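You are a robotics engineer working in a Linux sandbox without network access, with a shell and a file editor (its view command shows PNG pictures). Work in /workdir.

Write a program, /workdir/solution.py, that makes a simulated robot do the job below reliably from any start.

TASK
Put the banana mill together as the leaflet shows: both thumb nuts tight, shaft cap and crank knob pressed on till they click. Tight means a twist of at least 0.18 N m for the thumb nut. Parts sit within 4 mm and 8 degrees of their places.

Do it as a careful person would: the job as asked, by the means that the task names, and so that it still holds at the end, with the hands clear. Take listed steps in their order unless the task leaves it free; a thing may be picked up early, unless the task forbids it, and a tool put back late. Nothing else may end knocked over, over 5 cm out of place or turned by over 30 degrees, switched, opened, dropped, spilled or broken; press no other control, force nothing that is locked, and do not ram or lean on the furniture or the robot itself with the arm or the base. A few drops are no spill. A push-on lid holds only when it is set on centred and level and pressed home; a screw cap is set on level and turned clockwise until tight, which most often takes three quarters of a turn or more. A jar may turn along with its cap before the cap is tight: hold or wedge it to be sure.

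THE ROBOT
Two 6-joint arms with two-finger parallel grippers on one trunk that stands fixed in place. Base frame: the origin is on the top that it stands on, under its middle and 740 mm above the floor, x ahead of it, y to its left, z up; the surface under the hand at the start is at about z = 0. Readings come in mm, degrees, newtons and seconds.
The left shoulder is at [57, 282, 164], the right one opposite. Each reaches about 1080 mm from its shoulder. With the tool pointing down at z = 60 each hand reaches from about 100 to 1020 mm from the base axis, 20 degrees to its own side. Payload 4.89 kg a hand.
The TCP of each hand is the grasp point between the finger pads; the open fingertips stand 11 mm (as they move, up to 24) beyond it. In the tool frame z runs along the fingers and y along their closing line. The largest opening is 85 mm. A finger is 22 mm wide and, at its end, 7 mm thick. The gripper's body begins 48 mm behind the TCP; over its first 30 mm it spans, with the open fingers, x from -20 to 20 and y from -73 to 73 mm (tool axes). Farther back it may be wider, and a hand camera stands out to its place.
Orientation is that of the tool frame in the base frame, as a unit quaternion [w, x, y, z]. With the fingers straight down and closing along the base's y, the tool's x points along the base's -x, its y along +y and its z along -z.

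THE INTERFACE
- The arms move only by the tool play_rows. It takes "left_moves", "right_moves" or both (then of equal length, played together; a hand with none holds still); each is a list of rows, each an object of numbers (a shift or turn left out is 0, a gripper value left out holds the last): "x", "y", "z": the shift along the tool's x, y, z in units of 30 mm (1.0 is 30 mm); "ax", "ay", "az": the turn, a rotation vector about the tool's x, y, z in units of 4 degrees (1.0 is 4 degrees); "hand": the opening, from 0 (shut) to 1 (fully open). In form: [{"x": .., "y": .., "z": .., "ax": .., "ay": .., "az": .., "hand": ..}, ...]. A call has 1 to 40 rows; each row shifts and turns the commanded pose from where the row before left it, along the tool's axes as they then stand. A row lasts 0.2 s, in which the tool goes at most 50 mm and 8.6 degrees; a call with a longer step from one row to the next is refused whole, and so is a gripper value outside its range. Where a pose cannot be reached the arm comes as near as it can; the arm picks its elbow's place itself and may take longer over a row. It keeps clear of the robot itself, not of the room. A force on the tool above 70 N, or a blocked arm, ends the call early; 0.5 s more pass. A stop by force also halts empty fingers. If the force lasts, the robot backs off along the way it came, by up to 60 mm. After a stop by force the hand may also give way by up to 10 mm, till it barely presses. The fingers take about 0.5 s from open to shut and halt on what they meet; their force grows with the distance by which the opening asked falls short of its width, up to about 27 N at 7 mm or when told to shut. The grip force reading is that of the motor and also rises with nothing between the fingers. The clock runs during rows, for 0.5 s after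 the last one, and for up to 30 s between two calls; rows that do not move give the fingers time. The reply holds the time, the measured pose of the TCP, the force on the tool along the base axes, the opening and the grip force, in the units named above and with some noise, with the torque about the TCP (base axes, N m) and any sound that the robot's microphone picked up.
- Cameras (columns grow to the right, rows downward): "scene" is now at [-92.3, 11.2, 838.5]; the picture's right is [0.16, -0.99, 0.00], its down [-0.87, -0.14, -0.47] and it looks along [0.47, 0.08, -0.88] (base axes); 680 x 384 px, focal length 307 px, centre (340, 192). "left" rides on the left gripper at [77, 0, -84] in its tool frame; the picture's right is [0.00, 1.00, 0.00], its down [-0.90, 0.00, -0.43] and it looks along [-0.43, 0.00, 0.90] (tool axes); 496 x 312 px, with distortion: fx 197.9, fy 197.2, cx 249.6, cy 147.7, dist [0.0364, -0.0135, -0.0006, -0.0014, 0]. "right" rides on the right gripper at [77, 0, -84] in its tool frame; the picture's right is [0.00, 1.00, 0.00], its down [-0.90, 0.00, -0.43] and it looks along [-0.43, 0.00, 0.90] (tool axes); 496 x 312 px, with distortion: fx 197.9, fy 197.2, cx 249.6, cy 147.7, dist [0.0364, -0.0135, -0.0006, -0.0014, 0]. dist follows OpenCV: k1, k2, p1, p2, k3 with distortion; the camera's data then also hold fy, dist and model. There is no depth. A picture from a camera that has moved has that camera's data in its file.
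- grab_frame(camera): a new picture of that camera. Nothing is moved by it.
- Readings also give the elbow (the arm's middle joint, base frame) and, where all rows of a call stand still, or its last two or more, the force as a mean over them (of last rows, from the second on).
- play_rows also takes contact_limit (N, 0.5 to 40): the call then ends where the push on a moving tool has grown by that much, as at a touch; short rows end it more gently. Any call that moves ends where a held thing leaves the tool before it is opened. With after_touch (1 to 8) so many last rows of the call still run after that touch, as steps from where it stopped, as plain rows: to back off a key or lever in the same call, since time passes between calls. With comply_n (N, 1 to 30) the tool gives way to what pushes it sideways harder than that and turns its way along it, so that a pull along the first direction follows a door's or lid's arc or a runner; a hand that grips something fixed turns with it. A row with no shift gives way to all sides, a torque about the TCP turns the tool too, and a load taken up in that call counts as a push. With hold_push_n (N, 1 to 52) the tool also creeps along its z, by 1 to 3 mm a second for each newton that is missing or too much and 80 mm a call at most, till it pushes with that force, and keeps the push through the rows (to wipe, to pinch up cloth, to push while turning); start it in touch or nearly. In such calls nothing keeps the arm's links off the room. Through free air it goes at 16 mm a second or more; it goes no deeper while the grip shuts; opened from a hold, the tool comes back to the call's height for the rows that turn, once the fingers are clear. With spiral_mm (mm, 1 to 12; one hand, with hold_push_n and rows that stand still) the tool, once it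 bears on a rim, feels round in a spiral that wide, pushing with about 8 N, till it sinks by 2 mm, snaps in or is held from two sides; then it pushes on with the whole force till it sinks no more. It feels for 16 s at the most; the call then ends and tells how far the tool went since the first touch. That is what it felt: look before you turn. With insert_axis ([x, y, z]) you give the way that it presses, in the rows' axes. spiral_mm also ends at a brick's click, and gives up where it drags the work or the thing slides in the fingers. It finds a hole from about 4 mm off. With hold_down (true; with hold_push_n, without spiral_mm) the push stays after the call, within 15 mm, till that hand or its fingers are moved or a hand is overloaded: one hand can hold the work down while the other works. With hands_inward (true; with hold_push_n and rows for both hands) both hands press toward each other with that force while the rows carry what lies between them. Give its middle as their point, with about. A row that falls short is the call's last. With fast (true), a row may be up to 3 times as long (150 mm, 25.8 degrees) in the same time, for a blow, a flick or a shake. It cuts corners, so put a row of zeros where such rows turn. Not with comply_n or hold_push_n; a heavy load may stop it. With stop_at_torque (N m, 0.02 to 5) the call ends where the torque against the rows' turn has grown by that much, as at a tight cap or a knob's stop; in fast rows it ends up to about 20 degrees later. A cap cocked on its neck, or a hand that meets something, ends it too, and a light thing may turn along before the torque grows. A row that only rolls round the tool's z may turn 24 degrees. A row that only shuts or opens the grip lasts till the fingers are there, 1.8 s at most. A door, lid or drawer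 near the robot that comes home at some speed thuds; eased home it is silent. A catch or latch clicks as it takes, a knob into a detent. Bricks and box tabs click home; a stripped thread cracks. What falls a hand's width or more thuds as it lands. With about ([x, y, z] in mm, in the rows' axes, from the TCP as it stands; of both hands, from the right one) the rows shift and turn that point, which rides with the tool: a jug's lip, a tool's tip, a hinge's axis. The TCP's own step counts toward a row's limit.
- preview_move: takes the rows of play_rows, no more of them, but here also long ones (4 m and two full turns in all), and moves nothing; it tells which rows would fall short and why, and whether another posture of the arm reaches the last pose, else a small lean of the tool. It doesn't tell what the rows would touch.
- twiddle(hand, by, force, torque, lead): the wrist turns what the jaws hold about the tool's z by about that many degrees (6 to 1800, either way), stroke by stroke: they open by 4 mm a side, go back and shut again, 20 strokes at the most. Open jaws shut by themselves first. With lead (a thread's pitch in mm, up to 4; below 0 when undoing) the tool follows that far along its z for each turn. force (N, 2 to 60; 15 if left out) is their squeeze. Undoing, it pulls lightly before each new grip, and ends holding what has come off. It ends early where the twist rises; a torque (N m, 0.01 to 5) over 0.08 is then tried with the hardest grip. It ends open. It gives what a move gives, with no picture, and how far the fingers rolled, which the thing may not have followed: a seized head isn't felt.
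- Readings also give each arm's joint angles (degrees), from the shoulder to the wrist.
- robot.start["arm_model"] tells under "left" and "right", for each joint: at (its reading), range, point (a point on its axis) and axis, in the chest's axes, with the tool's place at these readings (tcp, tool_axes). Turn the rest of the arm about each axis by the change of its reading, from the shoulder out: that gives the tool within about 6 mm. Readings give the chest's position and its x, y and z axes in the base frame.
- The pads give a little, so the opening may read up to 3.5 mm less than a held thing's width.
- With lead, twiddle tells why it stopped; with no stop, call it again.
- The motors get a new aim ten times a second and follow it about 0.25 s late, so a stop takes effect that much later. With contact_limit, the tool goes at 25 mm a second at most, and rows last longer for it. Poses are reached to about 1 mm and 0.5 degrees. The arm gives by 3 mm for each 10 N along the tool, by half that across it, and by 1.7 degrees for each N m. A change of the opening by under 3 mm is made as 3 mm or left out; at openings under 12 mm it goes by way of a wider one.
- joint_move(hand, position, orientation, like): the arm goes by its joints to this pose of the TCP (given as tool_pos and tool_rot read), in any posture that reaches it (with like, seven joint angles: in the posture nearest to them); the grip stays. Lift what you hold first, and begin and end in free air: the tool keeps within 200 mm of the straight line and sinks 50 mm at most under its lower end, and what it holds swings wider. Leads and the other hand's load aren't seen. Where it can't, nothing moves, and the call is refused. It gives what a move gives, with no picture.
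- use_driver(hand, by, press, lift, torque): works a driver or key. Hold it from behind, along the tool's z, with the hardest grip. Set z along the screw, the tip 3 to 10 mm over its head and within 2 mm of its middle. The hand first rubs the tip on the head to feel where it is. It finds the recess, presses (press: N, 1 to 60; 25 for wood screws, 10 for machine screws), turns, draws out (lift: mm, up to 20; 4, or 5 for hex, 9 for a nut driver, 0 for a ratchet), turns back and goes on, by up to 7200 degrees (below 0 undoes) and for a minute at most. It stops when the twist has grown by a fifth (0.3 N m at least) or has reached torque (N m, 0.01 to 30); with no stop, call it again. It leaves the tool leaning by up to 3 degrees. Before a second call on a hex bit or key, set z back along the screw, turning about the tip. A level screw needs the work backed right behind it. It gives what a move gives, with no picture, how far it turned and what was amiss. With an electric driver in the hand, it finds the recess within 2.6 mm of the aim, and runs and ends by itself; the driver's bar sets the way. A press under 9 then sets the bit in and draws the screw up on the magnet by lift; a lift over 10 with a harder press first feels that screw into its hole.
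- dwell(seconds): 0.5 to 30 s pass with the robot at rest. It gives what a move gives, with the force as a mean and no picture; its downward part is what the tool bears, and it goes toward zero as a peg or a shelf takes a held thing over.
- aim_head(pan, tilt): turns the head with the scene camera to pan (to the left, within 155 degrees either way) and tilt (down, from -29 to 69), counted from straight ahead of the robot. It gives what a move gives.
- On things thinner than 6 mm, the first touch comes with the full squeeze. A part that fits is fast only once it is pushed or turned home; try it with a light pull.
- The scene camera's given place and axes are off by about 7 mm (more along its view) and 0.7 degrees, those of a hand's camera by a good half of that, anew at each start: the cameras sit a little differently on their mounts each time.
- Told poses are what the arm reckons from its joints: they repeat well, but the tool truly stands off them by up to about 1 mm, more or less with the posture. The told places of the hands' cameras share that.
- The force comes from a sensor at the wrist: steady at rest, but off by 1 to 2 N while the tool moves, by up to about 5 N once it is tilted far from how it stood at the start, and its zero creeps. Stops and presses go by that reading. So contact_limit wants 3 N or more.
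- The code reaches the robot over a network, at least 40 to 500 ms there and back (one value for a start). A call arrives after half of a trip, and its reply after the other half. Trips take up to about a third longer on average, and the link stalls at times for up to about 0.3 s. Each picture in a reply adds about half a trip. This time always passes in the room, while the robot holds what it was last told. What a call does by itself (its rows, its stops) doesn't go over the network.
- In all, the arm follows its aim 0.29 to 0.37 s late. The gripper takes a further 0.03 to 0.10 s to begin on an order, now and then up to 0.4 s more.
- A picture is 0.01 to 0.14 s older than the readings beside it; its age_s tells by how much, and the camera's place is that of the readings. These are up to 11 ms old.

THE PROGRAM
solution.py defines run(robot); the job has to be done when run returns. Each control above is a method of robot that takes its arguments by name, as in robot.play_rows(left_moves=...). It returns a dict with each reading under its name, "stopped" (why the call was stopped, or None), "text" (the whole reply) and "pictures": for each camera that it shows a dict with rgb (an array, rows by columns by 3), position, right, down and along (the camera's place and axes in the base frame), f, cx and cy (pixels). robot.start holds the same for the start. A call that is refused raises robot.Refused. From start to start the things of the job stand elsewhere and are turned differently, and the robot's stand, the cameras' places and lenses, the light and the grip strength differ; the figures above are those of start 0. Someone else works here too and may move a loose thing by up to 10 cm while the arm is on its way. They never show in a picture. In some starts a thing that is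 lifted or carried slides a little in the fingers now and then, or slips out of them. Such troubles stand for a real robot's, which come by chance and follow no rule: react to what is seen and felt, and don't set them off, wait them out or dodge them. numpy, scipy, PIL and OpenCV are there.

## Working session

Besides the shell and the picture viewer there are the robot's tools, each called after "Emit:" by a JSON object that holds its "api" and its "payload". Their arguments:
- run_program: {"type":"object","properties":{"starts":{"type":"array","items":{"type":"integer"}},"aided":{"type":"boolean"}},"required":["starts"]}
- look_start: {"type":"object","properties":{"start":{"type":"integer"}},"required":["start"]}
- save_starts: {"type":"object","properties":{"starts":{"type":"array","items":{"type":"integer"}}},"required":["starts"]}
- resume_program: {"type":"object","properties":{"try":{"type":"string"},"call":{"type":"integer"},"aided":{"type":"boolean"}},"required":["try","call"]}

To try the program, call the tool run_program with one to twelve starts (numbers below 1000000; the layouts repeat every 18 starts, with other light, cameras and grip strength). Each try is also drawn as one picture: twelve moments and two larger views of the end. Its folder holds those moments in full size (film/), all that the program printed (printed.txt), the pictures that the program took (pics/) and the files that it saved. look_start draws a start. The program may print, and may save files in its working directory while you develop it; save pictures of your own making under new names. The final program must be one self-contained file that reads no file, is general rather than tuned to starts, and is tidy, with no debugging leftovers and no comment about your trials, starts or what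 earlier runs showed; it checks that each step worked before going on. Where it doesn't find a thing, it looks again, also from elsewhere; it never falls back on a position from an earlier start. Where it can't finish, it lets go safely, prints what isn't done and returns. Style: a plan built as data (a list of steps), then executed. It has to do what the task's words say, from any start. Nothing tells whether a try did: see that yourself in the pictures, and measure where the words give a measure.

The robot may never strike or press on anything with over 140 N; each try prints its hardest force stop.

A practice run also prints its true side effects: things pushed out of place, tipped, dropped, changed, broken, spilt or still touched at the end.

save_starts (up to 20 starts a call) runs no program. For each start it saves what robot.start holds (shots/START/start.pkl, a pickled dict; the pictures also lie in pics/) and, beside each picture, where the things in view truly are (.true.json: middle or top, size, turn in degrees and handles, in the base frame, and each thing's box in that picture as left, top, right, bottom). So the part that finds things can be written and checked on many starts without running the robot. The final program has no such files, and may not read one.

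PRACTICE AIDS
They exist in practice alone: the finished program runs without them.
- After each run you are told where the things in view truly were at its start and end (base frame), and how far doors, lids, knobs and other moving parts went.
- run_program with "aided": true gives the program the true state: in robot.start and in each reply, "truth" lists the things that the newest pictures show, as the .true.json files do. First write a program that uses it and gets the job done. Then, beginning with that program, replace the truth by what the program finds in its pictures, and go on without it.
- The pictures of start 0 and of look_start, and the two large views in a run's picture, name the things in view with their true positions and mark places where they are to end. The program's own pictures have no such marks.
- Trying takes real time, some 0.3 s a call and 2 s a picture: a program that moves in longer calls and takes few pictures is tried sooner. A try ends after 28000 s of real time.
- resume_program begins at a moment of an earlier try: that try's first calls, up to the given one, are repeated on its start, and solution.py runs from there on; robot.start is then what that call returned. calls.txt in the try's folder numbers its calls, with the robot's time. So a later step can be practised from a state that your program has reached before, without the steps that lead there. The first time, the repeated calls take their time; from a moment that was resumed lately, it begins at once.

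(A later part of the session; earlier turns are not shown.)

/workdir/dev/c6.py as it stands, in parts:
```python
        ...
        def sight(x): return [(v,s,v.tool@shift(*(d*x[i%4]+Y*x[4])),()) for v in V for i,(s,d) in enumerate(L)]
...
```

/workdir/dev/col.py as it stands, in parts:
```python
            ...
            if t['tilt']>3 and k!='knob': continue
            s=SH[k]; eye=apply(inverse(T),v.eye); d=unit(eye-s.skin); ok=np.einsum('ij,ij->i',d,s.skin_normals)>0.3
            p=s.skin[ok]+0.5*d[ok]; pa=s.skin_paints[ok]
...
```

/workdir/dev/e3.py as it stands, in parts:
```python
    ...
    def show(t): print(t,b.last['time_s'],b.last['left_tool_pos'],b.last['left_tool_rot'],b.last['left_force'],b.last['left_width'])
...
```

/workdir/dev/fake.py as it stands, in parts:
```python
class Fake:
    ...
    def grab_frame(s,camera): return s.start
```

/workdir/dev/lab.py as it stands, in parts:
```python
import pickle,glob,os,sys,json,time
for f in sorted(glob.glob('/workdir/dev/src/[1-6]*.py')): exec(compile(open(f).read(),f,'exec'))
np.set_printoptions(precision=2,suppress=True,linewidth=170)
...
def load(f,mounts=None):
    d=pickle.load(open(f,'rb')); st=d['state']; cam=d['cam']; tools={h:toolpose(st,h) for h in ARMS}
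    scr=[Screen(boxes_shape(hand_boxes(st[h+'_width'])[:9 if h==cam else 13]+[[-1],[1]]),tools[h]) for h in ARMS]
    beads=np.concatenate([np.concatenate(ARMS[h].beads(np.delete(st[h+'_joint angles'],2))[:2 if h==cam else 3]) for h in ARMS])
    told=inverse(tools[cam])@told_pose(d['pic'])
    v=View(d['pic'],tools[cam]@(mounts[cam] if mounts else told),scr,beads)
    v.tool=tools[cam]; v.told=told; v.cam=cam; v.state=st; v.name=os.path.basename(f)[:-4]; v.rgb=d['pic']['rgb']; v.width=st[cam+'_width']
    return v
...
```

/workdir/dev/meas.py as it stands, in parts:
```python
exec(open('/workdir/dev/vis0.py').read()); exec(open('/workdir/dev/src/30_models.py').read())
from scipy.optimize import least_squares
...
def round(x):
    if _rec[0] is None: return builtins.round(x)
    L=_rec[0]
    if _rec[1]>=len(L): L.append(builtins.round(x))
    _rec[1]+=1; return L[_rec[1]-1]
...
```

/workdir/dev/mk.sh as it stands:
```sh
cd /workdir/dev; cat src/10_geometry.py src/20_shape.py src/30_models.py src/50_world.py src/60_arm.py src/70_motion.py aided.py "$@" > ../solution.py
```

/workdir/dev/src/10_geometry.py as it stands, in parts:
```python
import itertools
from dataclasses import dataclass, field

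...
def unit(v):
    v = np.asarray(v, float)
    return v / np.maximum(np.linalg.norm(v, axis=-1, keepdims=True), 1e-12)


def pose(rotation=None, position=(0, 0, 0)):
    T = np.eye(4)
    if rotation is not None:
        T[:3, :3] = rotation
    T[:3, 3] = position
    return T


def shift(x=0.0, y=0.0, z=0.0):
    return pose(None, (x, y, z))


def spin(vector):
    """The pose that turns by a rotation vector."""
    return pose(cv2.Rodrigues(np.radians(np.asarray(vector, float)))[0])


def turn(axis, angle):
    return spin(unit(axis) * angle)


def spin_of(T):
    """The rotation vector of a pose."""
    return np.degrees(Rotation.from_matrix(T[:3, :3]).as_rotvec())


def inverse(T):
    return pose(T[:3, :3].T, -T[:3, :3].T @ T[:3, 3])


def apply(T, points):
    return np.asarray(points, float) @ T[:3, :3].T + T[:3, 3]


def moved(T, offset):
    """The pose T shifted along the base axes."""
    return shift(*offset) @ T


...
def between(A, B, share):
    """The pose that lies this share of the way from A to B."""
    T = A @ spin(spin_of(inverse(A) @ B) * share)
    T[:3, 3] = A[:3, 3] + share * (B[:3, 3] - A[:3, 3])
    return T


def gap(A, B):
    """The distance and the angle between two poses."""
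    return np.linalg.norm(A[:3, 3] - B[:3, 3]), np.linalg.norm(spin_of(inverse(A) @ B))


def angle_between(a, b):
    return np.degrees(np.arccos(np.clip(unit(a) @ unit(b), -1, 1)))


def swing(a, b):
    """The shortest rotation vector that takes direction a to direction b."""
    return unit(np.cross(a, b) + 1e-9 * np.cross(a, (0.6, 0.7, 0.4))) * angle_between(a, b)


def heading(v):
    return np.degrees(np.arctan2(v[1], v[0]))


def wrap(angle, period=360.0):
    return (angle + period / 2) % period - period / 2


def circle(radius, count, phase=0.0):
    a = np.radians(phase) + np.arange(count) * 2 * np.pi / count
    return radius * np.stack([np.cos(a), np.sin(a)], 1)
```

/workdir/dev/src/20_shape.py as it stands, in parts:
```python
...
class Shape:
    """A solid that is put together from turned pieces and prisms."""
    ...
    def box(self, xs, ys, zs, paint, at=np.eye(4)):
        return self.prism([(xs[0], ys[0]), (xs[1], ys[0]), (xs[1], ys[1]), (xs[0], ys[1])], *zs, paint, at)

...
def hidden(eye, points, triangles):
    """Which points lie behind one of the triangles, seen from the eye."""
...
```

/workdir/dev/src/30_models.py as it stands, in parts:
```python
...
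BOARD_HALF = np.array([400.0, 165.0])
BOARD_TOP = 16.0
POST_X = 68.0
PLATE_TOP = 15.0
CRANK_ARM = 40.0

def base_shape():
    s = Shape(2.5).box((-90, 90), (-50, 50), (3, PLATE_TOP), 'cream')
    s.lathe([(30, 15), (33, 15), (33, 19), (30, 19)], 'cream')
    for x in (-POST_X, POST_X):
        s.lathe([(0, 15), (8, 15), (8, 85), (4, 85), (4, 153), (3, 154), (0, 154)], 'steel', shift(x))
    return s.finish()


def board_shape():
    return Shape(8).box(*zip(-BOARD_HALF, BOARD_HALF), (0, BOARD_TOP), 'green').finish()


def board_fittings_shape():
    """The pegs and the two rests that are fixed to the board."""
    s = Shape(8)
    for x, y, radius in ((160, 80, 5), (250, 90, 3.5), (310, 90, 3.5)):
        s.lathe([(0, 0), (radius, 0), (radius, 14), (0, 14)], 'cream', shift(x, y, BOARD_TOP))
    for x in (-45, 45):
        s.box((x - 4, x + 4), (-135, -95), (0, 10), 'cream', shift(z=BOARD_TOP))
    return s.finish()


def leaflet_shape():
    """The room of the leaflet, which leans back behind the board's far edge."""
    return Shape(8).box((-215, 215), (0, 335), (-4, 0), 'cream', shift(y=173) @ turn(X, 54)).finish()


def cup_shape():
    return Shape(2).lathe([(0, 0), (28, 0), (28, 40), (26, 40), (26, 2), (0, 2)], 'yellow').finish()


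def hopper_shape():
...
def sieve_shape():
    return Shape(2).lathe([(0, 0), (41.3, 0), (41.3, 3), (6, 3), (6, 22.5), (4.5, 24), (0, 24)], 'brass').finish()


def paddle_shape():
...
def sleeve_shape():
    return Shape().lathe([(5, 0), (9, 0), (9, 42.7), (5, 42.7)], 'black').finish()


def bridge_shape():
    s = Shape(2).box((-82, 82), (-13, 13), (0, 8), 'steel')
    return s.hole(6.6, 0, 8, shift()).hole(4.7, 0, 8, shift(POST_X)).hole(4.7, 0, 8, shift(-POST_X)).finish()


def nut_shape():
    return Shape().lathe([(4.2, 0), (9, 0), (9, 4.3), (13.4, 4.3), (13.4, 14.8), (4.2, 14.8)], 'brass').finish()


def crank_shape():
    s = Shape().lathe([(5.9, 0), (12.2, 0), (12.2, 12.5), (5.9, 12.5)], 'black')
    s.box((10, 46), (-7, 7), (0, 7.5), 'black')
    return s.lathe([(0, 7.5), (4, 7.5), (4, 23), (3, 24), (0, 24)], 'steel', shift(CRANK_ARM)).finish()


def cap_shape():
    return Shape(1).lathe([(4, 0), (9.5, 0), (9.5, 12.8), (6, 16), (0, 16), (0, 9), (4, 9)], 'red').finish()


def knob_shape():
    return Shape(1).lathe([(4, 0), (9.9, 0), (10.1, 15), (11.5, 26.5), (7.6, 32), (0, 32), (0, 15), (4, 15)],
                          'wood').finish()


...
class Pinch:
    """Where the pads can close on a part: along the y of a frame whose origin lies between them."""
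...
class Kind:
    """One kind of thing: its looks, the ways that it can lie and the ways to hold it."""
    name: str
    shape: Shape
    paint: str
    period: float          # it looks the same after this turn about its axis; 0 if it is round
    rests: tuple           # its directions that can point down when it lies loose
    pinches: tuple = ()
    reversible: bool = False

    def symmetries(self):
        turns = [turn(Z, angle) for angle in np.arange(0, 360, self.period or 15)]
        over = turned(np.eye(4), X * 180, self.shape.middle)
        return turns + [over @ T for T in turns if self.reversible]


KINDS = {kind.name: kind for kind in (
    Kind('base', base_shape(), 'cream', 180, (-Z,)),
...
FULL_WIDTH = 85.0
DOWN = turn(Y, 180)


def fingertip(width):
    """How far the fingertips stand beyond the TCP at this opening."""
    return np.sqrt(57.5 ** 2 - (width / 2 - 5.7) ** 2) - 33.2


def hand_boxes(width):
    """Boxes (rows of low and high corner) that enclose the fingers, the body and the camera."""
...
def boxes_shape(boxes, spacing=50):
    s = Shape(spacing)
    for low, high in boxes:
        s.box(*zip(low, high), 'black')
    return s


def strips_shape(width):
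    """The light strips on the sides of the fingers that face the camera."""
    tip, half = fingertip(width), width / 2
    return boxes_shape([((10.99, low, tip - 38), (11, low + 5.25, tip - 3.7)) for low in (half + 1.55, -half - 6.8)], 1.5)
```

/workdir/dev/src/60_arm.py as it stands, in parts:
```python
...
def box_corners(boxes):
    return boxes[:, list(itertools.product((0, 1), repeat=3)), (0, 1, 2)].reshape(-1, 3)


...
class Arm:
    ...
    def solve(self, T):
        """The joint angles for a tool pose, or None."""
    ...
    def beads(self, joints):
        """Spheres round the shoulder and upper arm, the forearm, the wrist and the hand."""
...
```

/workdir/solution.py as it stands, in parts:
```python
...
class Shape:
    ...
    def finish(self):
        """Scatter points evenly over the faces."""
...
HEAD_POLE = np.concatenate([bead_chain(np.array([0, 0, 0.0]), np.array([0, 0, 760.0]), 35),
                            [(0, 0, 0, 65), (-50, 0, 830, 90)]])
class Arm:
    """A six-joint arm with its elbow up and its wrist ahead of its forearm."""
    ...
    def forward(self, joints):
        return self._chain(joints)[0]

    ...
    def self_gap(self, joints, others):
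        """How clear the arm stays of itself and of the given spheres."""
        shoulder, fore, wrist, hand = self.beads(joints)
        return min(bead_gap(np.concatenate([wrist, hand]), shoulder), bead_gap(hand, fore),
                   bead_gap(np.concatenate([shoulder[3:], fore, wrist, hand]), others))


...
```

```bash
cd /workdir/dev; cat > src/40_vision.py <<'E'


# ---------------------------------------------------------------------------
# Pictures, and fitting shapes to them.
# ---------------------------------------------------------------------------

class Screen:
    """A solid at its place, which hides what lies behind it."""

    def __init__(self, shape, T):
        self.triangles = apply(T, shape.triangles)
        corners = self.triangles.reshape(-1, 3)
        middle = (corners.min(0) + corners.max(0)) / 2
        self.bead = np.array([(*middle, np.linalg.norm(corners - middle, axis=1).max())])


def behind_beads(eye, points, beads):
    """Which points have one of the spheres in their line of sight."""
    rays, centres = points - eye, beads[:, :3] - eye
    length = np.linalg.norm(rays, axis=1, keepdims=True)
    along = rays @ centres.T / length
    nearest = np.clip(along, 0, length)
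    return ((centres ** 2).sum(1) - 2 * nearest * along + nearest ** 2 < beads[:, 3] ** 2).any(1)


def in_sight(eye, points, screens, beads):
    """Which points have neither a screen nor a sphere before them."""
    clear = ~behind_beads(eye, points, beads)
    for screen in screens:
        near = clear & behind_beads(eye, points, screen.bead)
        if near.any():
            clear[near] = ~hidden(eye, points[near], screen.triangles)
    return clear


def told_pose(picture):
    u, _, vt = np.linalg.svd(np.column_stack([picture['right'], picture['down'], picture['along']]))
    return pose(u @ vt, picture['position'])


def ramp(value, low, high):
    return np.clip((value - low) / (high - low), 0, 1)


def paint_maps(image):
    """For each paint, how well each pixel's colour agrees with it, from 0 to 1."""
    hue, saturation, value = cv2.split(cv2.cvtColor(image / 255, cv2.COLOR_RGB2HSV))
    hue, light = wrap(hue - 120) + 120, value / np.percentile(value, 60)

    def hues(*corners):
        return ramp(hue, *corners[:2]) * ramp(hue, *corners[:1:-1]) * ramp(light, 0.15, 0.3)

    green = hues(70, 88, 145, 160) * ramp(saturation, 0.1, 0.17)
    return {
        'green': green,
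        'red': hues(-20, -8, 17, 26) * ramp(saturation, 0.27, 0.45),
        'yellow': hues(24, 30, 54, 64) * ramp(saturation, 0.4, 0.7),
        'wood': hues(18, 25, 35, 42) * ramp(saturation, 0.25, 0.4) * ramp(saturation, 0.85, 0.65),
        'brass': hues(30, 37, 72, 88) * ramp(saturation, 0.28, 0.42),
        'cream': hues(20, 30, 62, 80) * ramp(saturation, 0.45, 0.33) * ramp(light, 0.8, 1.1),
        'black': ramp(light, 0.68, 0.42) * ramp(saturation, 0.6, 0.4),
        'steel': (1 - green) * ramp(saturation, 0.35, 0.2),
    }


class View:
    """A picture, the pose of its camera and the parts of the robot that stand in its way."""

    def __init__(self, picture, camera, screens, beads):
        self.camera, self.screens, self.beads = camera, screens, beads
        self.focal = np.array([picture['f'], picture.get('fy', picture['f'])])
        self.centre = np.array([picture['cx'], picture['cy']]) - 0.5
        self.distortion = np.array(picture.get('dist', np.zeros(5)), float)
        self.image = cv2.GaussianBlur(picture['rgb'].astype(np.float32), (0, 0), 0.5)
        self.size = np.array(self.image.shape[1::-1])
        gx, gy = (cv2.Sobel(self.image, -1, i, 1 - i) / 8 for i in (1, 0))
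        xx, yy, xy = (gx * gx).sum(2), (gy * gy).sum(2), (gx * gy).sum(2)
        grain = 5 + 3 * np.sqrt(np.median(xx + yy))
        self.contours = np.dstack([xx - yy, 2 * xy]) / (xx + yy + grain ** 2)[..., None]
        self.rough_contours = 1.3 * cv2.GaussianBlur(self.contours, (0, 0), 1.5)
        self.paints = paint_maps(self.image)

    @property
    def eye(self):
        return self.camera[:3, 3]

    def project(self, points):
        q = apply(inverse(self.camera), points)
        depth = np.maximum(q[..., 2], 1)
        x, y = q[..., 0] / depth, q[..., 1] / depth
        r2 = np.minimum(x * x + y * y, 3)
        k1, k2, p1, p2, k3 = self.distortion
        k = 1 + r2 * (k1 + r2 * (k2 + r2 * k3))
        return np.stack([x * k + 2 * p1 * x * y + p2 * (r2 + 2 * x * x),
                         y * k + 2 * p2 * x * y + p1 * (r2 + 2 * y * y)], -1) * self.focal + self.centre

    def shows(self, points, screens=()):
        """Which points are in the picture, with nothing of the robot or of the screens before them."""
        pixels = self.project(points)
        shown = ((pixels > 3) & (pixels < self.size - 4)).all(1)
        shown[shown] = in_sight(self.eye, points[shown], (*self.screens, *screens), self.beads)
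        return shown


def lookup(image, pixels):
    columns, rows = (np.clip(np.rint(pixels[..., i]).astype(int), 0, image.shape[1 - i] - 1) for i in (0, 1))
    return image[rows, columns]


def interpolate(image, pixels):
    pixels = pixels.astype(np.float32)
    return cv2.remap(image, pixels[..., 0], pixels[..., 1], cv2.INTER_CUBIC, borderMode=cv2.BORDER_REPLICATE)


def doubled(normals):
    """Directions at twice their angle, so that opposite ones become equal."""
    return np.column_stack([normals[:, 0] ** 2 - normals[:, 1] ** 2, 2 * normals[:, 0] * normals[:, 1]])


def visible_edges(shape, T, view, screens=(), most=500):
    """The shape's edge points that a view shows.

    With each come its outward normal in the picture, whether it is on the outline and its length in pixels.
    """
    eye = apply(inverse(T), view.eye)
    points, directions, first, second = shape.edges.transpose(1, 0, 2)
    front = [np.einsum('ij,ij->i', eye - points, normals) > 0 for normals in (first, second)]
    index = np.flatnonzero((front[0] != front[1]) | (shape.sharp & front[0] & front[1]))
    stride = 1 + len(index) // most
    index = index[::stride]
    lifted = points[index] + 0.5 * unit(first[index] + second[index]) + 0.5 * unit(eye - points[index])
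    shown = view.shows(apply(T, lifted), screens)
    shown[shown] = ~hidden(eye, lifted[shown], shape.triangles)
    index = index[shown]
    points, directions, outline = points[index], unit(directions[index]), (front[0] != front[1])[index]
    outward = unit(np.cross(directions, points - eye))
    outward *= np.where(np.einsum('ij,ij->i', outward, first[index] + second[index]) < 0, -1, 1)[:, None]
    outline[outline] = ~hidden(eye, eye + 3 * (points + outward - eye)[outline], shape.triangles)
    pixels, ahead, beside = (view.project(apply(T, points + step)) for step in (0, directions, outward))
    normals = unit((ahead - pixels)[:, ::-1] * (1, -1))
    normals *= np.where(np.einsum('ij,ij->i', normals, beside - pixels) < 0, -1, 1)[:, None]
    return points, normals, outline, np.linalg.norm(ahead - pixels, axis=1) * shape.spacing * stride


def edge_candidates(view, pixels, normals, reach):
    """Where along each normal the colour changes fastest, and how clearly."""
    steps = np.arange(-reach - 1, reach + 1.1, 0.5)
    line = pixels[:, None] + steps[:, None] * normals[:, None]
    profile = interpolate(view.image, line)
    change = np.linalg.norm(profile[:, 2:] - profile[:, :-2], axis=2)
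    before, here, after = change[:, :-2], change[:, 1:-1], change[:, 2:]
    offsets = steps[2:-2] + 0.25 * np.clip((before - after) / np.minimum(before - 2 * here + after, -1e-6), -1, 1)
    facing = np.einsum('ijk,ik->ij', interpolate(view.contours, line[:, 2:-2]), doubled(normals))
    return offsets, ((here >= before) & (here > after)) * ramp(facing, 0.1, 0.9) * np.sqrt(here / 50)


def align(sightings, spreads, reaches, start=0.0):
    """Adjust numbers, each 0 give or take its spread, till the shapes' edges lie on those of the pictures.

    sightings(numbers) lists (view, shape, pose, screens). Outlines may all look a little too wide or too narrow.
    """
    spreads = np.append(spreads, 0.3)
    x = np.append(np.zeros(len(spreads) - 1) + start, 0)
    for reach in reaches:
        varied = [sightings(x[:-1] + 0.01 * change) for change in np.eye(len(x) - 1)]
        found = []
        for i, (view, shape, T, screens) in enumerate(sightings(x[:-1])):
            points, normals, outline, lengths = visible_edges(shape, T, view, screens)
            if len(points):
                pixels = view.project(apply(T, points))
                slopes = [np.einsum('ij,ij->i', view.project(apply(other[i][2], points)) - pixels, normals) / 0.01
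                          for other in varied]
                weights = np.minimum(lengths, 4) / 10 * np.where(outline, 1, 0.5)
                candidates = edge_candidates(view, pixels + x[-1] * normals * outline[:, None], normals, reach)
                found.append((np.column_stack(slopes + [outline]), weights, *candidates))
        if not found:
            break
        slopes, weights, offsets, strengths = map(np.concatenate, zip(*found))
        step = np.zeros(len(x))
        for blur in np.geomspace(reach * 0.6, max(0.6, reach * 0.2), 8):
            belief = strengths * np.exp(-0.5 * ((offsets - (slopes @ step)[:, None]) / blur) ** 2)
            total = belief.sum(1) + 1e-9
            weighted = slopes.T * weights * total / (total + 0.15) / max(0.5, blur * 0.6) ** 2
            step = np.linalg.solve(weighted @ slopes + np.diag(spreads ** -2),
                                   weighted @ ((belief * offsets).sum(1) / total) - x / spreads ** 2)
        x = x + step
    return x[:-1]


def nudge(numbers, frame):
    """The motion that shifts along and turns round a frame's axes by six numbers."""
    return frame @ shift(*numbers[:3]) @ spin(numbers[3:6]) @ inverse(frame)


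def fit(shape, T, views, spreads, screens=(), frame=None, reaches=(5, 3, 2)):
    """The pose near T that suits the views best; the spreads are along and round the frame's or the base axes."""
    frame = shift(*apply(T, shape.middle)) if frame is None else frame
    x = align(lambda x: [(view, shape, nudge(x, frame) @ T, screens) for view in views], spreads, reaches)
    return nudge(x, frame) @ T


def likeness(kind, T, views, screens=(), offsets=np.zeros((1, 3)), rough=False):
    """How well the views bear out a thing at the pose T plus each offset, from about 0 to 1."""
    shape, total, weight = kind.shape, np.zeros(len(offsets)), 0.1
    for view in views:
        points, normals, outline, lengths = visible_edges(shape, T, view, screens, 120 if rough else 400)
        if len(points) < 8:
            continue
        middle = apply(T, shape.middle)
        slide = (view.project(middle + offsets) - view.project(middle))[:, None]
        pixels = view.project(apply(T, points)) + slide
        weights = lengths * np.where(outline, 1, 0.5)
        contours = lookup(view.rough_contours if rough else view.contours, pixels)
        support = np.einsum('ijk,jk->ij', contours, doubled(normals)) - np.where(outline, 0, 0.2)
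        score = support @ weights / max(lengths[outline].sum() + 5, weights.sum() / 2)
        if kind.paint != 'steel':
            facing = np.einsum('ij,ij->i', unit(apply(inverse(T), view.eye) - shape.skin), shape.skin_normals)
            index = np.flatnonzero((facing > 0.3) & (shape.skin_paints == kind.paint))
            skin = apply(T, shape.skin[index[::1 + len(index) // 80]])
            skin = skin[view.shows(skin, screens)]
            paint = view.paints[kind.paint]
            inside = lookup(paint, view.project(skin) + slide).sum(1) / (len(skin) + 1)
            outside = lookup(paint, (pixels + 2.5 * normals)[:, outline]).sum(1) / (outline.sum() + 1)
            score = (score + inside - 0.7 * outside) / 2
        share = weights.sum() / (shape.radius * 4)
        total, weight = total + share * score, weight + share
    return total / weight


def best_views(views, spot, radius, screens, count=5):
    """The views that show most of the room round a spot."""
    points = spot + np.column_stack([circle(radius * 0.7, 12), np.full(12, 5)])
    worth = np.array([view.shows(points, screens).mean() ** 2 * view.focal[0] / np.linalg.norm(view.eye - spot)
                      for view in views])
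    return [views[i] for i in np.argsort(-worth)[:count] if worth[i] > 0.02]
E
cat > src/50_world.py <<'E'


# ---------------------------------------------------------------------------
# What is known of the table, and how things are found on it.
# ---------------------------------------------------------------------------

CELL = 2.5
GROUND = np.stack(np.meshgrid(np.arange(40, 700, CELL), np.arange(-640, 760, CELL), 0, indexing='ij'), -1)[:, :, 0]
BOARD, FITTINGS, LEAFLET = board_shape(), board_fittings_shape(), leaflet_shape()
SURE, LIKELY = 0.55, 0.4    # likenesses


@dataclass(eq=False)
class Thing:
    kind: Kind
    pose: np.ndarray = None    # None while it is not known where the thing is
    seat: np.ndarray = None    # its proper pose in the mill's frame, once it has been put there

    @property
    def shape(self):
        return self.kind.shape

    @property
    def middle(self):
        return apply(self.pose, self.shape.middle)


class Room:
    """The obstacles, as points, and the floor under them."""

    def __init__(self, points, floor):
        self.points, self.floor = points, floor
        self.tree = cKDTree(points)

    def box_gap(self, T, boxes):
        """How clear boxes in the frame T stay of everything, up to 25 mm."""
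        corners = apply(T, box_corners(boxes))
        height = (corners[:, 2] - self.floor(corners)).min()
        if height < 0:
            return height
        near = ((self.points > corners.min(0) - 25) & (self.points < corners.max(0) + 25)).all(1)
        return min(25, height, box_gap(apply(inverse(T), self.points[near]), boxes))

    def bead_gap(self, beads):
        distance = self.tree.query(beads[:, :3], distance_upper_bound=100)[0]
        return (np.minimum(distance, beads[:, 2] - BOARD_TOP) - beads[:, 3]).min()


def find_board(view):
    """The pose of the green board in a view of the whole table, or None."""
    green = lookup(view.paints['green'], view.project(GROUND + BOARD_TOP * Z))
    labels, count = ndimage.label(cv2.GaussianBlur(green, (0, 0), 2) > 0.5)
    areas = np.bincount(labels.ravel())
    patch = GROUND[(labels > 0) & (areas[labels] > 1500), :2].astype(np.float32)
    if not len(patch):
        return None
    middle, sides, angle = cv2.minAreaRect(patch)
    if abs(np.sort(sides)[::-1] - 2 * BOARD_HALF).max() > 45:
        return None
    board = shift(*middle) @ turn(Z, wrap(angle + 90 * (sides[0] < sides[1]) + 90, 180) - 90)
    return fit(BOARD, board, [view], (15, 15, 5, 0.1, 0.1, 2))


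class World:
    """The board and the things. The board's y points away from the robot."""

    def __init__(self, board, feet):
        self.board = board
        self.open_ground = np.linalg.norm(GROUND[:, :, None, :2] - feet, axis=3).min(2) > 115
        self.things = [Thing(kind) for kind in KINDS.values() for _ in range(kind.count)]
        self.base = self.things[0]

    def known(self, without=()):
        return [thing for thing in self.things if thing.pose is not None and thing not in without]

    def mill(self):
        return [thing for thing in self.known() if thing is self.base or thing.seat is not None]

    def move_mill(self, T):
        motion = T @ inverse(self.base.pose)
        for thing in self.mill():
            thing.pose = motion @ thing.pose

    def past_edge(self, points):
        """How far the points lie outside the board's edges, along its x and y."""
        return abs(apply(inverse(self.board), points)[..., :2]) - BOARD_HALF

    def floor(self, points, margin=0.0):
        return BOARD_TOP * (self.past_edge(points).max(-1) < margin)

    def room(self, *without):
        rim = BOARD.edges[:, 0]
        points = [apply(self.board, np.concatenate([FITTINGS.cloud, LEAFLET.skin, LEAFLET.edges[:, 0], rim]))]
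        points += [apply(thing.pose, thing.shape.cloud) for thing in self.known(without)]
        return Room(np.concatenate(points), self.floor)

    def screens(self, *without):
        return ([Screen(BOARD, moved(self.board, -2 * Z)), Screen(LEAFLET, self.board)]
                + [Screen(thing.shape, thing.pose) for thing in self.known(without)])

    def attitudes(self, kind, spot):
        """The ways in which a thing can lie with its middle over a spot, and whether it then leans on the board."""
        radius, leans = kind.shape.radius, [0]
        past = self.past_edge(spot)
        outward = self.board[:3, past.argmax()]
        outward = outward * np.sign(outward @ (spot - self.board[:3, 3]))
        if -18 < past.max() < radius + 5:
            leans += [11, 20, 30, 42]
        for down in kind.rests:
            period = kind.period if abs(unit(down)[2]) > 0.999 else 360
            for yaw, lean in itertools.product(np.arange(0, period or 1, min(20, 300 / radius)), leans):
                attitude = turn(np.cross(Z, outward), lean) @ turn(Z, yaw) @ spin(swing(down, -Z))
                yield shift(*spot) @ attitude @ shift(*-kind.shape.middle), lean > 0

    def rest(self, shape, T, offsets, leaning):
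        """The offsets, with the heights at which the shape then rests; if it leans, those that it can lean at."""
        points = apply(T, shape.cloud[::1 + len(shape.cloud) // 250]) + offsets[:, None]
        on_board = apply(inverse(self.board), points)
        on_rests = (abs(abs(on_board[..., 0]) - REST_X) < 4) & (abs(on_board[..., 1] - REST_Y) < 20)
        rises = (self.floor(points, -1) + REST_HEIGHT * on_rests - points[..., 2]).max(1)
        offsets = offsets + np.outer(rises, Z)
        if leaning:
            lowest = points[0, :, 2].min() + rises
            return offsets[(lowest < 5) & (self.past_edge(points).max(2).min(1) < 1)]
        return offsets

    def spots(self, kind, views):
        """The places where the views show the kind's paint best, apart from known things."""
        ground = GROUND + (self.floor(GROUND) + 8)[..., None] * Z
        coarse, size = ground[2::5, 2::5], ground.shape[1::-1]
        total, weight = 0, 0
        for view in views:
            free = np.ones(view.image.shape[:2], np.float32)
            for thing in self.known():
                hull = cv2.convexHull(view.project(apply(thing.pose, thing.shape.corners)).astype(np.int32))
                cv2.fillConvexPoly(free, hull, 0)
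            shown = view.shows(coarse.reshape(-1, 3), [Screen(LEAFLET, self.board)]).reshape(coarse.shape[:2])
            pixels = view.project(ground)
            share = cv2.resize(shown.astype(np.float32), size) ** 3 * lookup(cv2.erode(free, np.ones((7, 7))), pixels)
            share *= (300 / np.linalg.norm(ground - view.eye, axis=2)) ** 2
            total, weight = total + share * lookup(view.paints[kind.paint], pixels), weight + share
        if kind.paint in ('steel', 'cream'):
            total = total * (self.floor(ground, -6) > 0)
        blur = kind.shape.radius * 0.3 / CELL
        paint = self.open_ground * total / (weight + 0.15)
        heat = cv2.GaussianBlur(paint, (0, 0), blur) - cv2.GaussianBlur(paint, (0, 0), 3 * blur)
        peaks = np.argwhere((heat == ndimage.maximum_filter(heat, 2 * int(2 * blur) + 3)) & (heat > 0.05))
        return [ground[i, j] for i, j in peaks[np.argsort(-heat[tuple(peaks.T)])]]

    def search(self, thing, spot, reach, views):
        """The likeness and the pose of a loose thing's best fit within reach of a spot."""
        kind, shape = thing.kind, thing.shape
        screens = self.screens(*(self.mill() if thing is self.base else [thing]))
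        views = best_views(views, spot, shape.radius, screens)
        steps = np.arange(-12, 13) * max(2.5, reach / 12)
        grid = np.array([(x, y, 0) for x in steps for y in steps if np.hypot(x, y) <= reach])
        guesses = []
        for T, leaning in self.attitudes(kind, spot):
            offsets = self.rest(shape, T, grid, leaning)
            if len(offsets):
                level = np.median(offsets[:, 2]) * Z
                scores = likeness(kind, moved(T, level), views[:3], screens, offsets - level, rough=True)
                guesses.append((scores.max(), leaning, moved(T, offsets[scores.argmax()])))
        guesses.sort(key=lambda guess: -guess[0])
        best = (0.0, None)
        for _, leaning, T in guesses[:6] + [guess for guess in guesses[6:] if not guess[1]][:2]:
            T = fit(shape, T, views, (6, 6, 4, 8, 8, 15) if leaning else (6, 6, 0.5, 0.5, 0.5, 15), screens)
            score = likeness(kind, T, views, screens)[0] - 0.03 * leaning
            best = max(best, (score, T), key=lambda found: found[0])
        return best

    def find(self, thing, views):
        """Look for a loose thing all over the views. Returns its pose, or None."""
        best = (LIKELY, None)
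        for spot in self.spots(thing.kind, views)[:8]:
            best = max(best, self.search(thing, spot, 8 + 0.45 * thing.shape.radius, views), key=lambda found: found[0])
            if best[0] > SURE:
                break
        return best[1]

    def sight_mill(self, views):
        """Fit the mill as a whole to the views. Returns the small motion that brings it onto them."""
        parts = [(thing, self.screens(thing)) for thing in self.mill()]
        frame = moved(self.base.pose, 60 * Z)

        def sightings(x):
            return [(view, thing.shape, nudge(x, frame) @ thing.pose, screens)
                    for view in views for thing, screens in parts]

        return nudge(align(sightings, (4, 4, 0.7, 0.25, 0.25, 2), (7, 4, 2)), frame)

    def free_spots(self, near):
        """Places on the board with room all round them, the nearest first."""
        spots = GROUND[::8, ::8].reshape(-1, 3) + BOARD_TOP * Z
        spots = spots[(self.past_edge(spots).max(1) < -45) & (apply(inverse(self.board), spots)[:, 1] < 60)]
        points = np.concatenate([apply(self.board, FITTINGS.cloud)]
                                + [apply(thing.pose, thing.shape.cloud) for thing in self.known()])
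        space = cKDTree(points[:, :2]).query(spots[:, :2])[0]
        from_mill = np.linalg.norm((spots - self.base.pose[:3, 3])[:, :2], axis=1)
        cost = np.linalg.norm(spots - near, axis=1) - 8 * np.minimum(space, 90) - 4 * np.minimum(from_mill, 220)
        return spots[np.argsort(cost)]
E
python3 - <<'E'
s=open('src/30_models.py').read()
s=s.replace("""    for x in (-45, 45):
        s.box((x - 4, x + 4), (-135, -95), (0, 10), 'cream', shift(z=BOARD_TOP))
""","""    for x in (-REST_X, REST_X):
        s.box((-4, 4), (-20, 20), (0, REST_HEIGHT), 'cream', shift(x, REST_Y, BOARD_TOP))
""").replace("POST_X = 68.0\n","REST_X, REST_Y, REST_HEIGHT = 45.0, -115.0, 10.0\nPOST_X = 68.0\n").replace("PLATE_TOP = 15.0\n","").replace("(3, PLATE_TOP)","(3, 15)")
s=s.replace("    return Shape(8).box(*zip(-BOARD_HALF","    return Shape(4).box(*zip(-BOARD_HALF")
s=s.replace("    reversible: bool = False\n","    count: int = 1\n    reversible: bool = False\n")
a=s.index("KINDS = {"); b=s.index("\n\n\n# ---",a)
s=s[:a]+'''# In the order in which they are looked for: the plainest first.
KINDS = {kind.name: kind for kind in (
    Kind('base', base_shape(), 'cream', 180, (-Z,)),
    Kind('hopper', hopper_shape(), 'steel', 180, (-Z,),
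         (Pinch(shift(0, 43.3, 56), 4.6, 14),)),
    Kind('bridge', bridge_shape(), 'steel', 180, (-Z,),
         (Pinch(shift(z=4), 26, 5),)),
    Kind('cup', cup_shape(), 'yellow', 0, (-Z, X, Z),
         (Pinch(shift(z=30), 56, 12),)),
    Kind('sieve', sieve_shape(), 'brass', 0, (-Z,),
         (Pinch(shift(z=15), 12, 8),)),
    Kind('paddle', paddle_shape(), 'red', 120, (-Z, (0.43, 0.85, 0.31), (0.46, 0.58, -0.67)),
         (Pinch(shift(z=56) @ turn(Z, 30), 10, 7), Pinch(shift(z=42), 12, 7, fits=False))),
    Kind('sleeve', sleeve_shape(), 'black', 0, (-Z, X),
         (Pinch(shift(z=30), 18, 9),), count=2, reversible=True),
    Kind('crank', crank_shape(), 'black', 360, (-Z, (0.11, 1, 0), (0.11, -1, 0), (-0.22, 0, 1)),
         (Pinch(shift(z=6.5), 24.4, 4.5),
          Pinch(shift(CRANK_ARM, 0, 16) @ turn(Z, 90), 8, 6.5, fits=False),
          Pinch(shift(CRANK_ARM, 0, 16), 8, 6.5, fits=False))),
    Kind('knob', knob_shape(), 'wood', 0, (-Z, (1, 0, -0.06), Z),
         (Pinch(shift(z=24), 23, 8),)),
    Kind('nut', nut_shape(), 'brass', 0, (-Z, X, Z),
         (Pinch(shift(z=9.5), 26.8, 6),), count=2),
    Kind('cap', cap_shape(), 'red', 0, (-Z, X, Z),
         (Pinch(shift(z=8), 19, 5.5),)),
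)}'''+s[b:]
open('src/30_models.py','w').write(s)
s=open('src/10_geometry.py').read()
s=s.replace("from dataclasses import dataclass, field","from dataclasses import dataclass")
s+='''

def cheapest(options, further, bound=np.inf):
    """Of (cost, item) pairs, the one that is cheapest with its further cost; (inf, None) if none beats the bound."""
    best = (np.inf, None)
    for cost, item in sorted(options, key=lambda option: option[0]):
        if cost >= bound:
            break
        cost += further(item)
        if cost < bound:
            bound, best = cost, (cost, item)
    return best
'''
open('src/10_geometry.py','w').write(s)
E
```

```text
(no output)
```

```bash
cd /workdir/dev; cat > src/70_motion.py <<'E'


# ---------------------------------------------------------------------------
# Moving a hand, and looking with it.
# ---------------------------------------------------------------------------

class Trouble(Exception):
    """A step did not go as it should."""


class Hand:
    """One hand: its arm, its camera and what it holds."""

    ROW_SHIFT, ROW_TURN = 42.0, 8.0
    TRAVEL_GAP, TRAVEL_HEIGHT, SELF_GAP = 18.0, 100.0, 36.0
    SIGHT = unit((-0.28, 0, 1))    # a line of sight that passes the fingers, in the tool frame

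    def __init__(self, cell, name):
        self.cell, self.name = cell, name
        self.arm = Arm(name, cell.robot.start)
        self.aim = self.pose       # where the rows so far have sent the tool
        self.mount = inverse(self.pose) @ told_pose(cell.robot.start['pictures'][name])
        self.rest = shift(400, self.arm.side * 470, 380) @ DOWN
        self.load, self.grip, self.pinch = None, None, None    # the held thing, its pose in the tool frame, the hold

    def reading(self, key):
        return self.cell.readings[f'{self.name}_{key}']

    @property
    def pose(self):
        return pose(Rotation.from_quat(np.roll(self.reading('tool_rot'), -1)).as_matrix(), self.reading('tool_pos'))

    @property
    def width(self):
        return float(np.clip(self.reading('width'), 0, FULL_WIDTH))

    @property
    def joints(self):
        return np.delete(np.array(self.reading('joint angles'), float), 2)

    @property
    def other(self):
        return self.cell.hands['right' if self.name == 'left' else 'left']

    # Playing rows.

    def play(self, poses, width=None, **options):
        """Go through the poses, one a row. Returns why the robot stopped, or None."""
        for first in range(0, len(poses), 40):
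            rows, aim = [], self.aim
            for T in poses[first:first + 40]:
                step, aim = inverse(aim) @ T, T
                numbers = map(float, [*step[:3, 3] / 30, *spin_of(step) / 4])
                rows.append(dict(zip(('x', 'y', 'z', 'ax', 'ay', 'az'), numbers)))
            if width is not None:
                rows[0]['hand'] = float(np.clip(width / FULL_WIDTH, 0, 1))
            stopped = self.cell.call('play_rows', **{f'{self.name}_moves': rows}, **options)['stopped']
            self.aim = self.pose if stopped or 'hold_push_n' in options else aim
            self.check_load(stopped)
            if stopped:
                return stopped
        return None

    def check_load(self, stopped):
        if self.load is None:
            return
        thing = self.load
        thing.pose = self.pose @ self.grip
        if self.width < 1.5 or 'left the tool' in (stopped or ''):
            self.load, thing.lost = None, True
            raise Trouble(f'the {thing.kind.name} slipped out of the fingers')

    def straight(self, start, goal, step=ROW_SHIFT):
        distance, angle = gap(start, goal)
        count = int(max(1, np.ceil(distance / step), np.ceil(angle / self.ROW_TURN)))
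        return [between(start, goal, (i + 1) / count) for i in range(count)]

    def line(self, goal, step=20.0, width=None):
        stopped = self.play(self.straight(self.aim, goal, step) + [goal], width)
        if stopped:
            raise Trouble(f'the {self.name} hand was stopped: {stopped}')

    def feel_toward(self, goal, limit, step=3.0):
        """Go straight toward the goal till the push on the tool has grown by the limit."""
        return self.play(self.straight(self.aim, goal, step), contact_limit=limit)

    def push_down(self, force, poses=None, **options):
        down = [float(v) for v in -self.aim[2, :3]]
        self.play(poses or [self.aim] * 5, hold_push_n=force, insert_axis=down, **options)

    def settle(self, goal):
        """Nudge the tool till it reads the goal pose."""
        for _ in range(3):
            distance, angle = gap(self.pose, goal)
            if distance < 0.55 and angle < 0.4:
                return
            self.aim = self.pose
            self.line(goal)

    def set_width(self, width):
        self.play([self.aim] * 3, width)

    # Finding a free way.

    def boxes(self, width=None):
        """The hand's boxes at its opening and at the given one, and a box round what it holds."""
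        boxes = [hand_boxes(self.width)] + [hand_boxes(width) for _ in range(width is not None)]
        if self.load is not None:
            corners = apply(self.grip, self.load.shape.corners)
            boxes.append([(corners.min(0), corners.max(0))])
        return np.concatenate(boxes)

    def obstacles(self, other_rests=False):
        other = self.other
        return np.concatenate([HEAD_POLE, *other.arm.beads(other.arm.solve(other.rest) if other_rests else other.joints)])

    def can_stand(self, T, room, obstacles, least=SELF_GAP):
        """Whether the arm reaches a pose and stays clear of the robot and of the room."""
        joints = self.arm.solve(T)
        return (joints is not None and self.arm.self_gap(joints, obstacles) > least
                and room.bead_gap(np.concatenate(self.arm.beads(joints)[1:3])) > 12)

    def sweep(self, start, end):
        """Poses for the rows of a move from one set of joint angles to another."""
        fine = [self.arm.forward(start + share * (end - start)) for share in np.linspace(0, 1, 9)]
        steps = np.array([gap(a, b) for a, b in zip(fine, fine[1:])]) / (self.ROW_SHIFT, self.ROW_TURN)
        count = int(np.ceil(8 * steps.max() + 1e-6))
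        return [self.arm.forward(start + (i + 1) / count * (end - start)) for i in range(count)]

    def routes(self, start, goal):
        """The poses of ways from start to goal: the direct one first, then ever higher ones."""
        for height, back in [(0, 0), *itertools.product((170, 230, 300, 380, 460), (0, 50, 120))]:
            ends = [T @ shift(z=-back) for T in (start, goal)]
            tops = [moved(T, Z * max(0, height - T[2, 3])) for T in ends]
            joints = [self.arm.solve(T) for T in tops]
            if joints[0] is not None and joints[1] is not None:
                legs = [self.straight(a, b) if gap(a, b)[0] > 0.5 else []
                        for a, b in ((start, ends[0]), (ends[0], tops[0]), (tops[1], ends[1]), (ends[1], goal))]
                yield legs[0] + legs[1] + self.sweep(*joints) + legs[2] + legs[3]

    def route(self, goal, room, width=None):
        """The poses of a free way to the goal, or None. Near its ends it may be as tight as they are."""
        obstacles, boxes = self.obstacles(), self.boxes(width)
        least = min(self.SELF_GAP, self.arm.self_gap(self.joints, obstacles) - 2)

        def margins(T):
            lowest = apply(T, box_corners(boxes))[:, 2].min()
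            return np.array([room.box_gap(T, boxes) - self.TRAVEL_GAP, lowest - self.TRAVEL_HEIGHT])

        ends = [(T, margins(T) - 1) for T in (self.aim, goal)]

        def is_free(T):
            allowed = [margin + 0.15 * np.linalg.norm(T[:3, 3] - end[:3, 3]) for end, margin in ends]
            return (margins(T) > np.minimum(0, np.minimum(*allowed))).all()

        for poses in self.routes(self.aim, goal):
            halves = [between(a, b, 0.5) for a, b in zip([self.aim] + poses, poses)]
            if all(map(is_free, poses + halves)) and all(self.can_stand(T, room, obstacles, least) for T in poses):
                return poses
        return None

    def travel(self, goal, width=None):
        poses = self.route(goal, self.cell.room(self.load), width)
        if poses is None:
            raise Trouble(f'the {self.name} hand has no free way')
        stopped = self.play(poses + [goal], width)
        distance, angle = gap(self.pose, goal)
        if stopped or distance > 6 or angle > 3:
            self.aim = self.pose
            raise Trouble(f'the {self.name} hand did not arrive ({stopped or "out of reach"})')

    def clear_of(self, T, away, least=0, width=None):
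        """The nearest pose on a straight way from T at which the hand has room to travel."""
        room, boxes = self.cell.room(self.load), self.boxes(width)
        poses = (moved(T, distance * away) for distance in range(int(least), 200, 10))
        return next((U for U in poses if room.box_gap(U, boxes) > self.TRAVEL_GAP), moved(T, 200 * away))

    def approach(self, goal, away, width=None):
        """Travel to the goal, with the last stretch straight in from the given direction."""
        self.travel(self.clear_of(goal, away, 0, width), width)
        if gap(self.aim, goal)[0] > 1:
            self.line(goal)

    def withdraw(self, away, least=50):
        self.line(self.clear_of(self.aim, away, least))
        if gap(self.pose, self.aim)[0] > 2:
            self.aim = self.pose

    def park(self):
        if gap(self.pose, self.rest)[0] > 10:
            self.travel(self.rest, FULL_WIDTH)

    # Looking.

    def look(self):
        picture = self.cell.robot.grab_frame(camera=self.name)['pictures'][self.name]
        return View(picture, self.pose @ self.mount, *self.cell.robot_outline(self))

    def outlook(self, spot, radius, distance, slant, earlier, screens):
        """A free tool pose that shows the room round a spot well, from another side than the earlier views."""
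        room, obstacles, boxes = self.cell.room(), self.obstacles(), hand_boxes(FULL_WIDTH)
        points = spot + np.column_stack([circle(radius * 0.7, 12), np.full(12, 3)])
        other = [Screen(boxes_shape(self.other.boxes()), self.other.pose)]
        options = []
        for farther, yaw, tilt in itertools.product((0, 40, 90, 150), range(0, 360, 30), range(-45, 31, 15)):
            T = turn(Z, yaw) @ turn(Y, -tilt) @ DOWN
            sight = T[:3, :3] @ self.SIGHT
            T = moved(T, spot - (distance + farther) * sight - T[:3, :3] @ self.mount[:3, 3])
            joints = self.arm.solve(T)
            if joints is not None:
                alike = sum(max(0, 65 - angle_between(sight, spot - view.eye))
                            + 0.3 * max(0, 70 - gap(view.camera, T @ self.mount)[1]) for view in earlier)
                options.append((0.6 * abs(angle_between(sight, -Z) - slant) + 0.25 * farther + alike
                                + 0.08 * abs(joints - self.joints).max(), T))

        def further(T):
            if room.box_gap(T, boxes) < self.TRAVEL_GAP or not self.can_stand(T, room, obstacles):
                return np.inf
            beads = np.concatenate(self.arm.beads(self.arm.solve(T))[:2])
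            return 120 * (1 - in_sight(apply(T, self.mount[:3, 3]), points, screens + other, beads).mean())

        while options:
            T = cheapest(options, further)[1]
            if T is None or self.route(T, room, FULL_WIDTH) is not None:
                return T
            options = [option for option in options if option[1] is not T]
        return None

    def look_at(self, spot, radius, distance, slants, screens=(), earlier=()):
        """Views of a spot, one for each slant from the vertical, as far as the hand can take them."""
        views = []
        for slant in slants:
            T = self.outlook(spot, radius, distance, slant, [*earlier, *views], list(screens))
            if T is not None:
                self.travel(T, FULL_WIDTH)
                views.append(self.look())
        return views

    def calibrate(self, views, base):
        """Find how the camera truly sits from its views of the base and of the fingers. Returns the base's pose."""
        tools = [view.camera @ inverse(self.mount) for view in views]
        fingers = copy.copy(views[-1])
        fingers.screens, strips = (), strips_shape(self.width)

        def mount(x):
            return nudge(x[6:], shift(*self.mount[:3, 3])) @ self.mount

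        def of_base(x):
            T = nudge(x, shift(*base.pose[:3, 3])) @ base.pose
            return [(view, base.shape, view.camera @ inverse(tool @ mount(x)) @ T, ()) for view, tool in zip(views, tools)]

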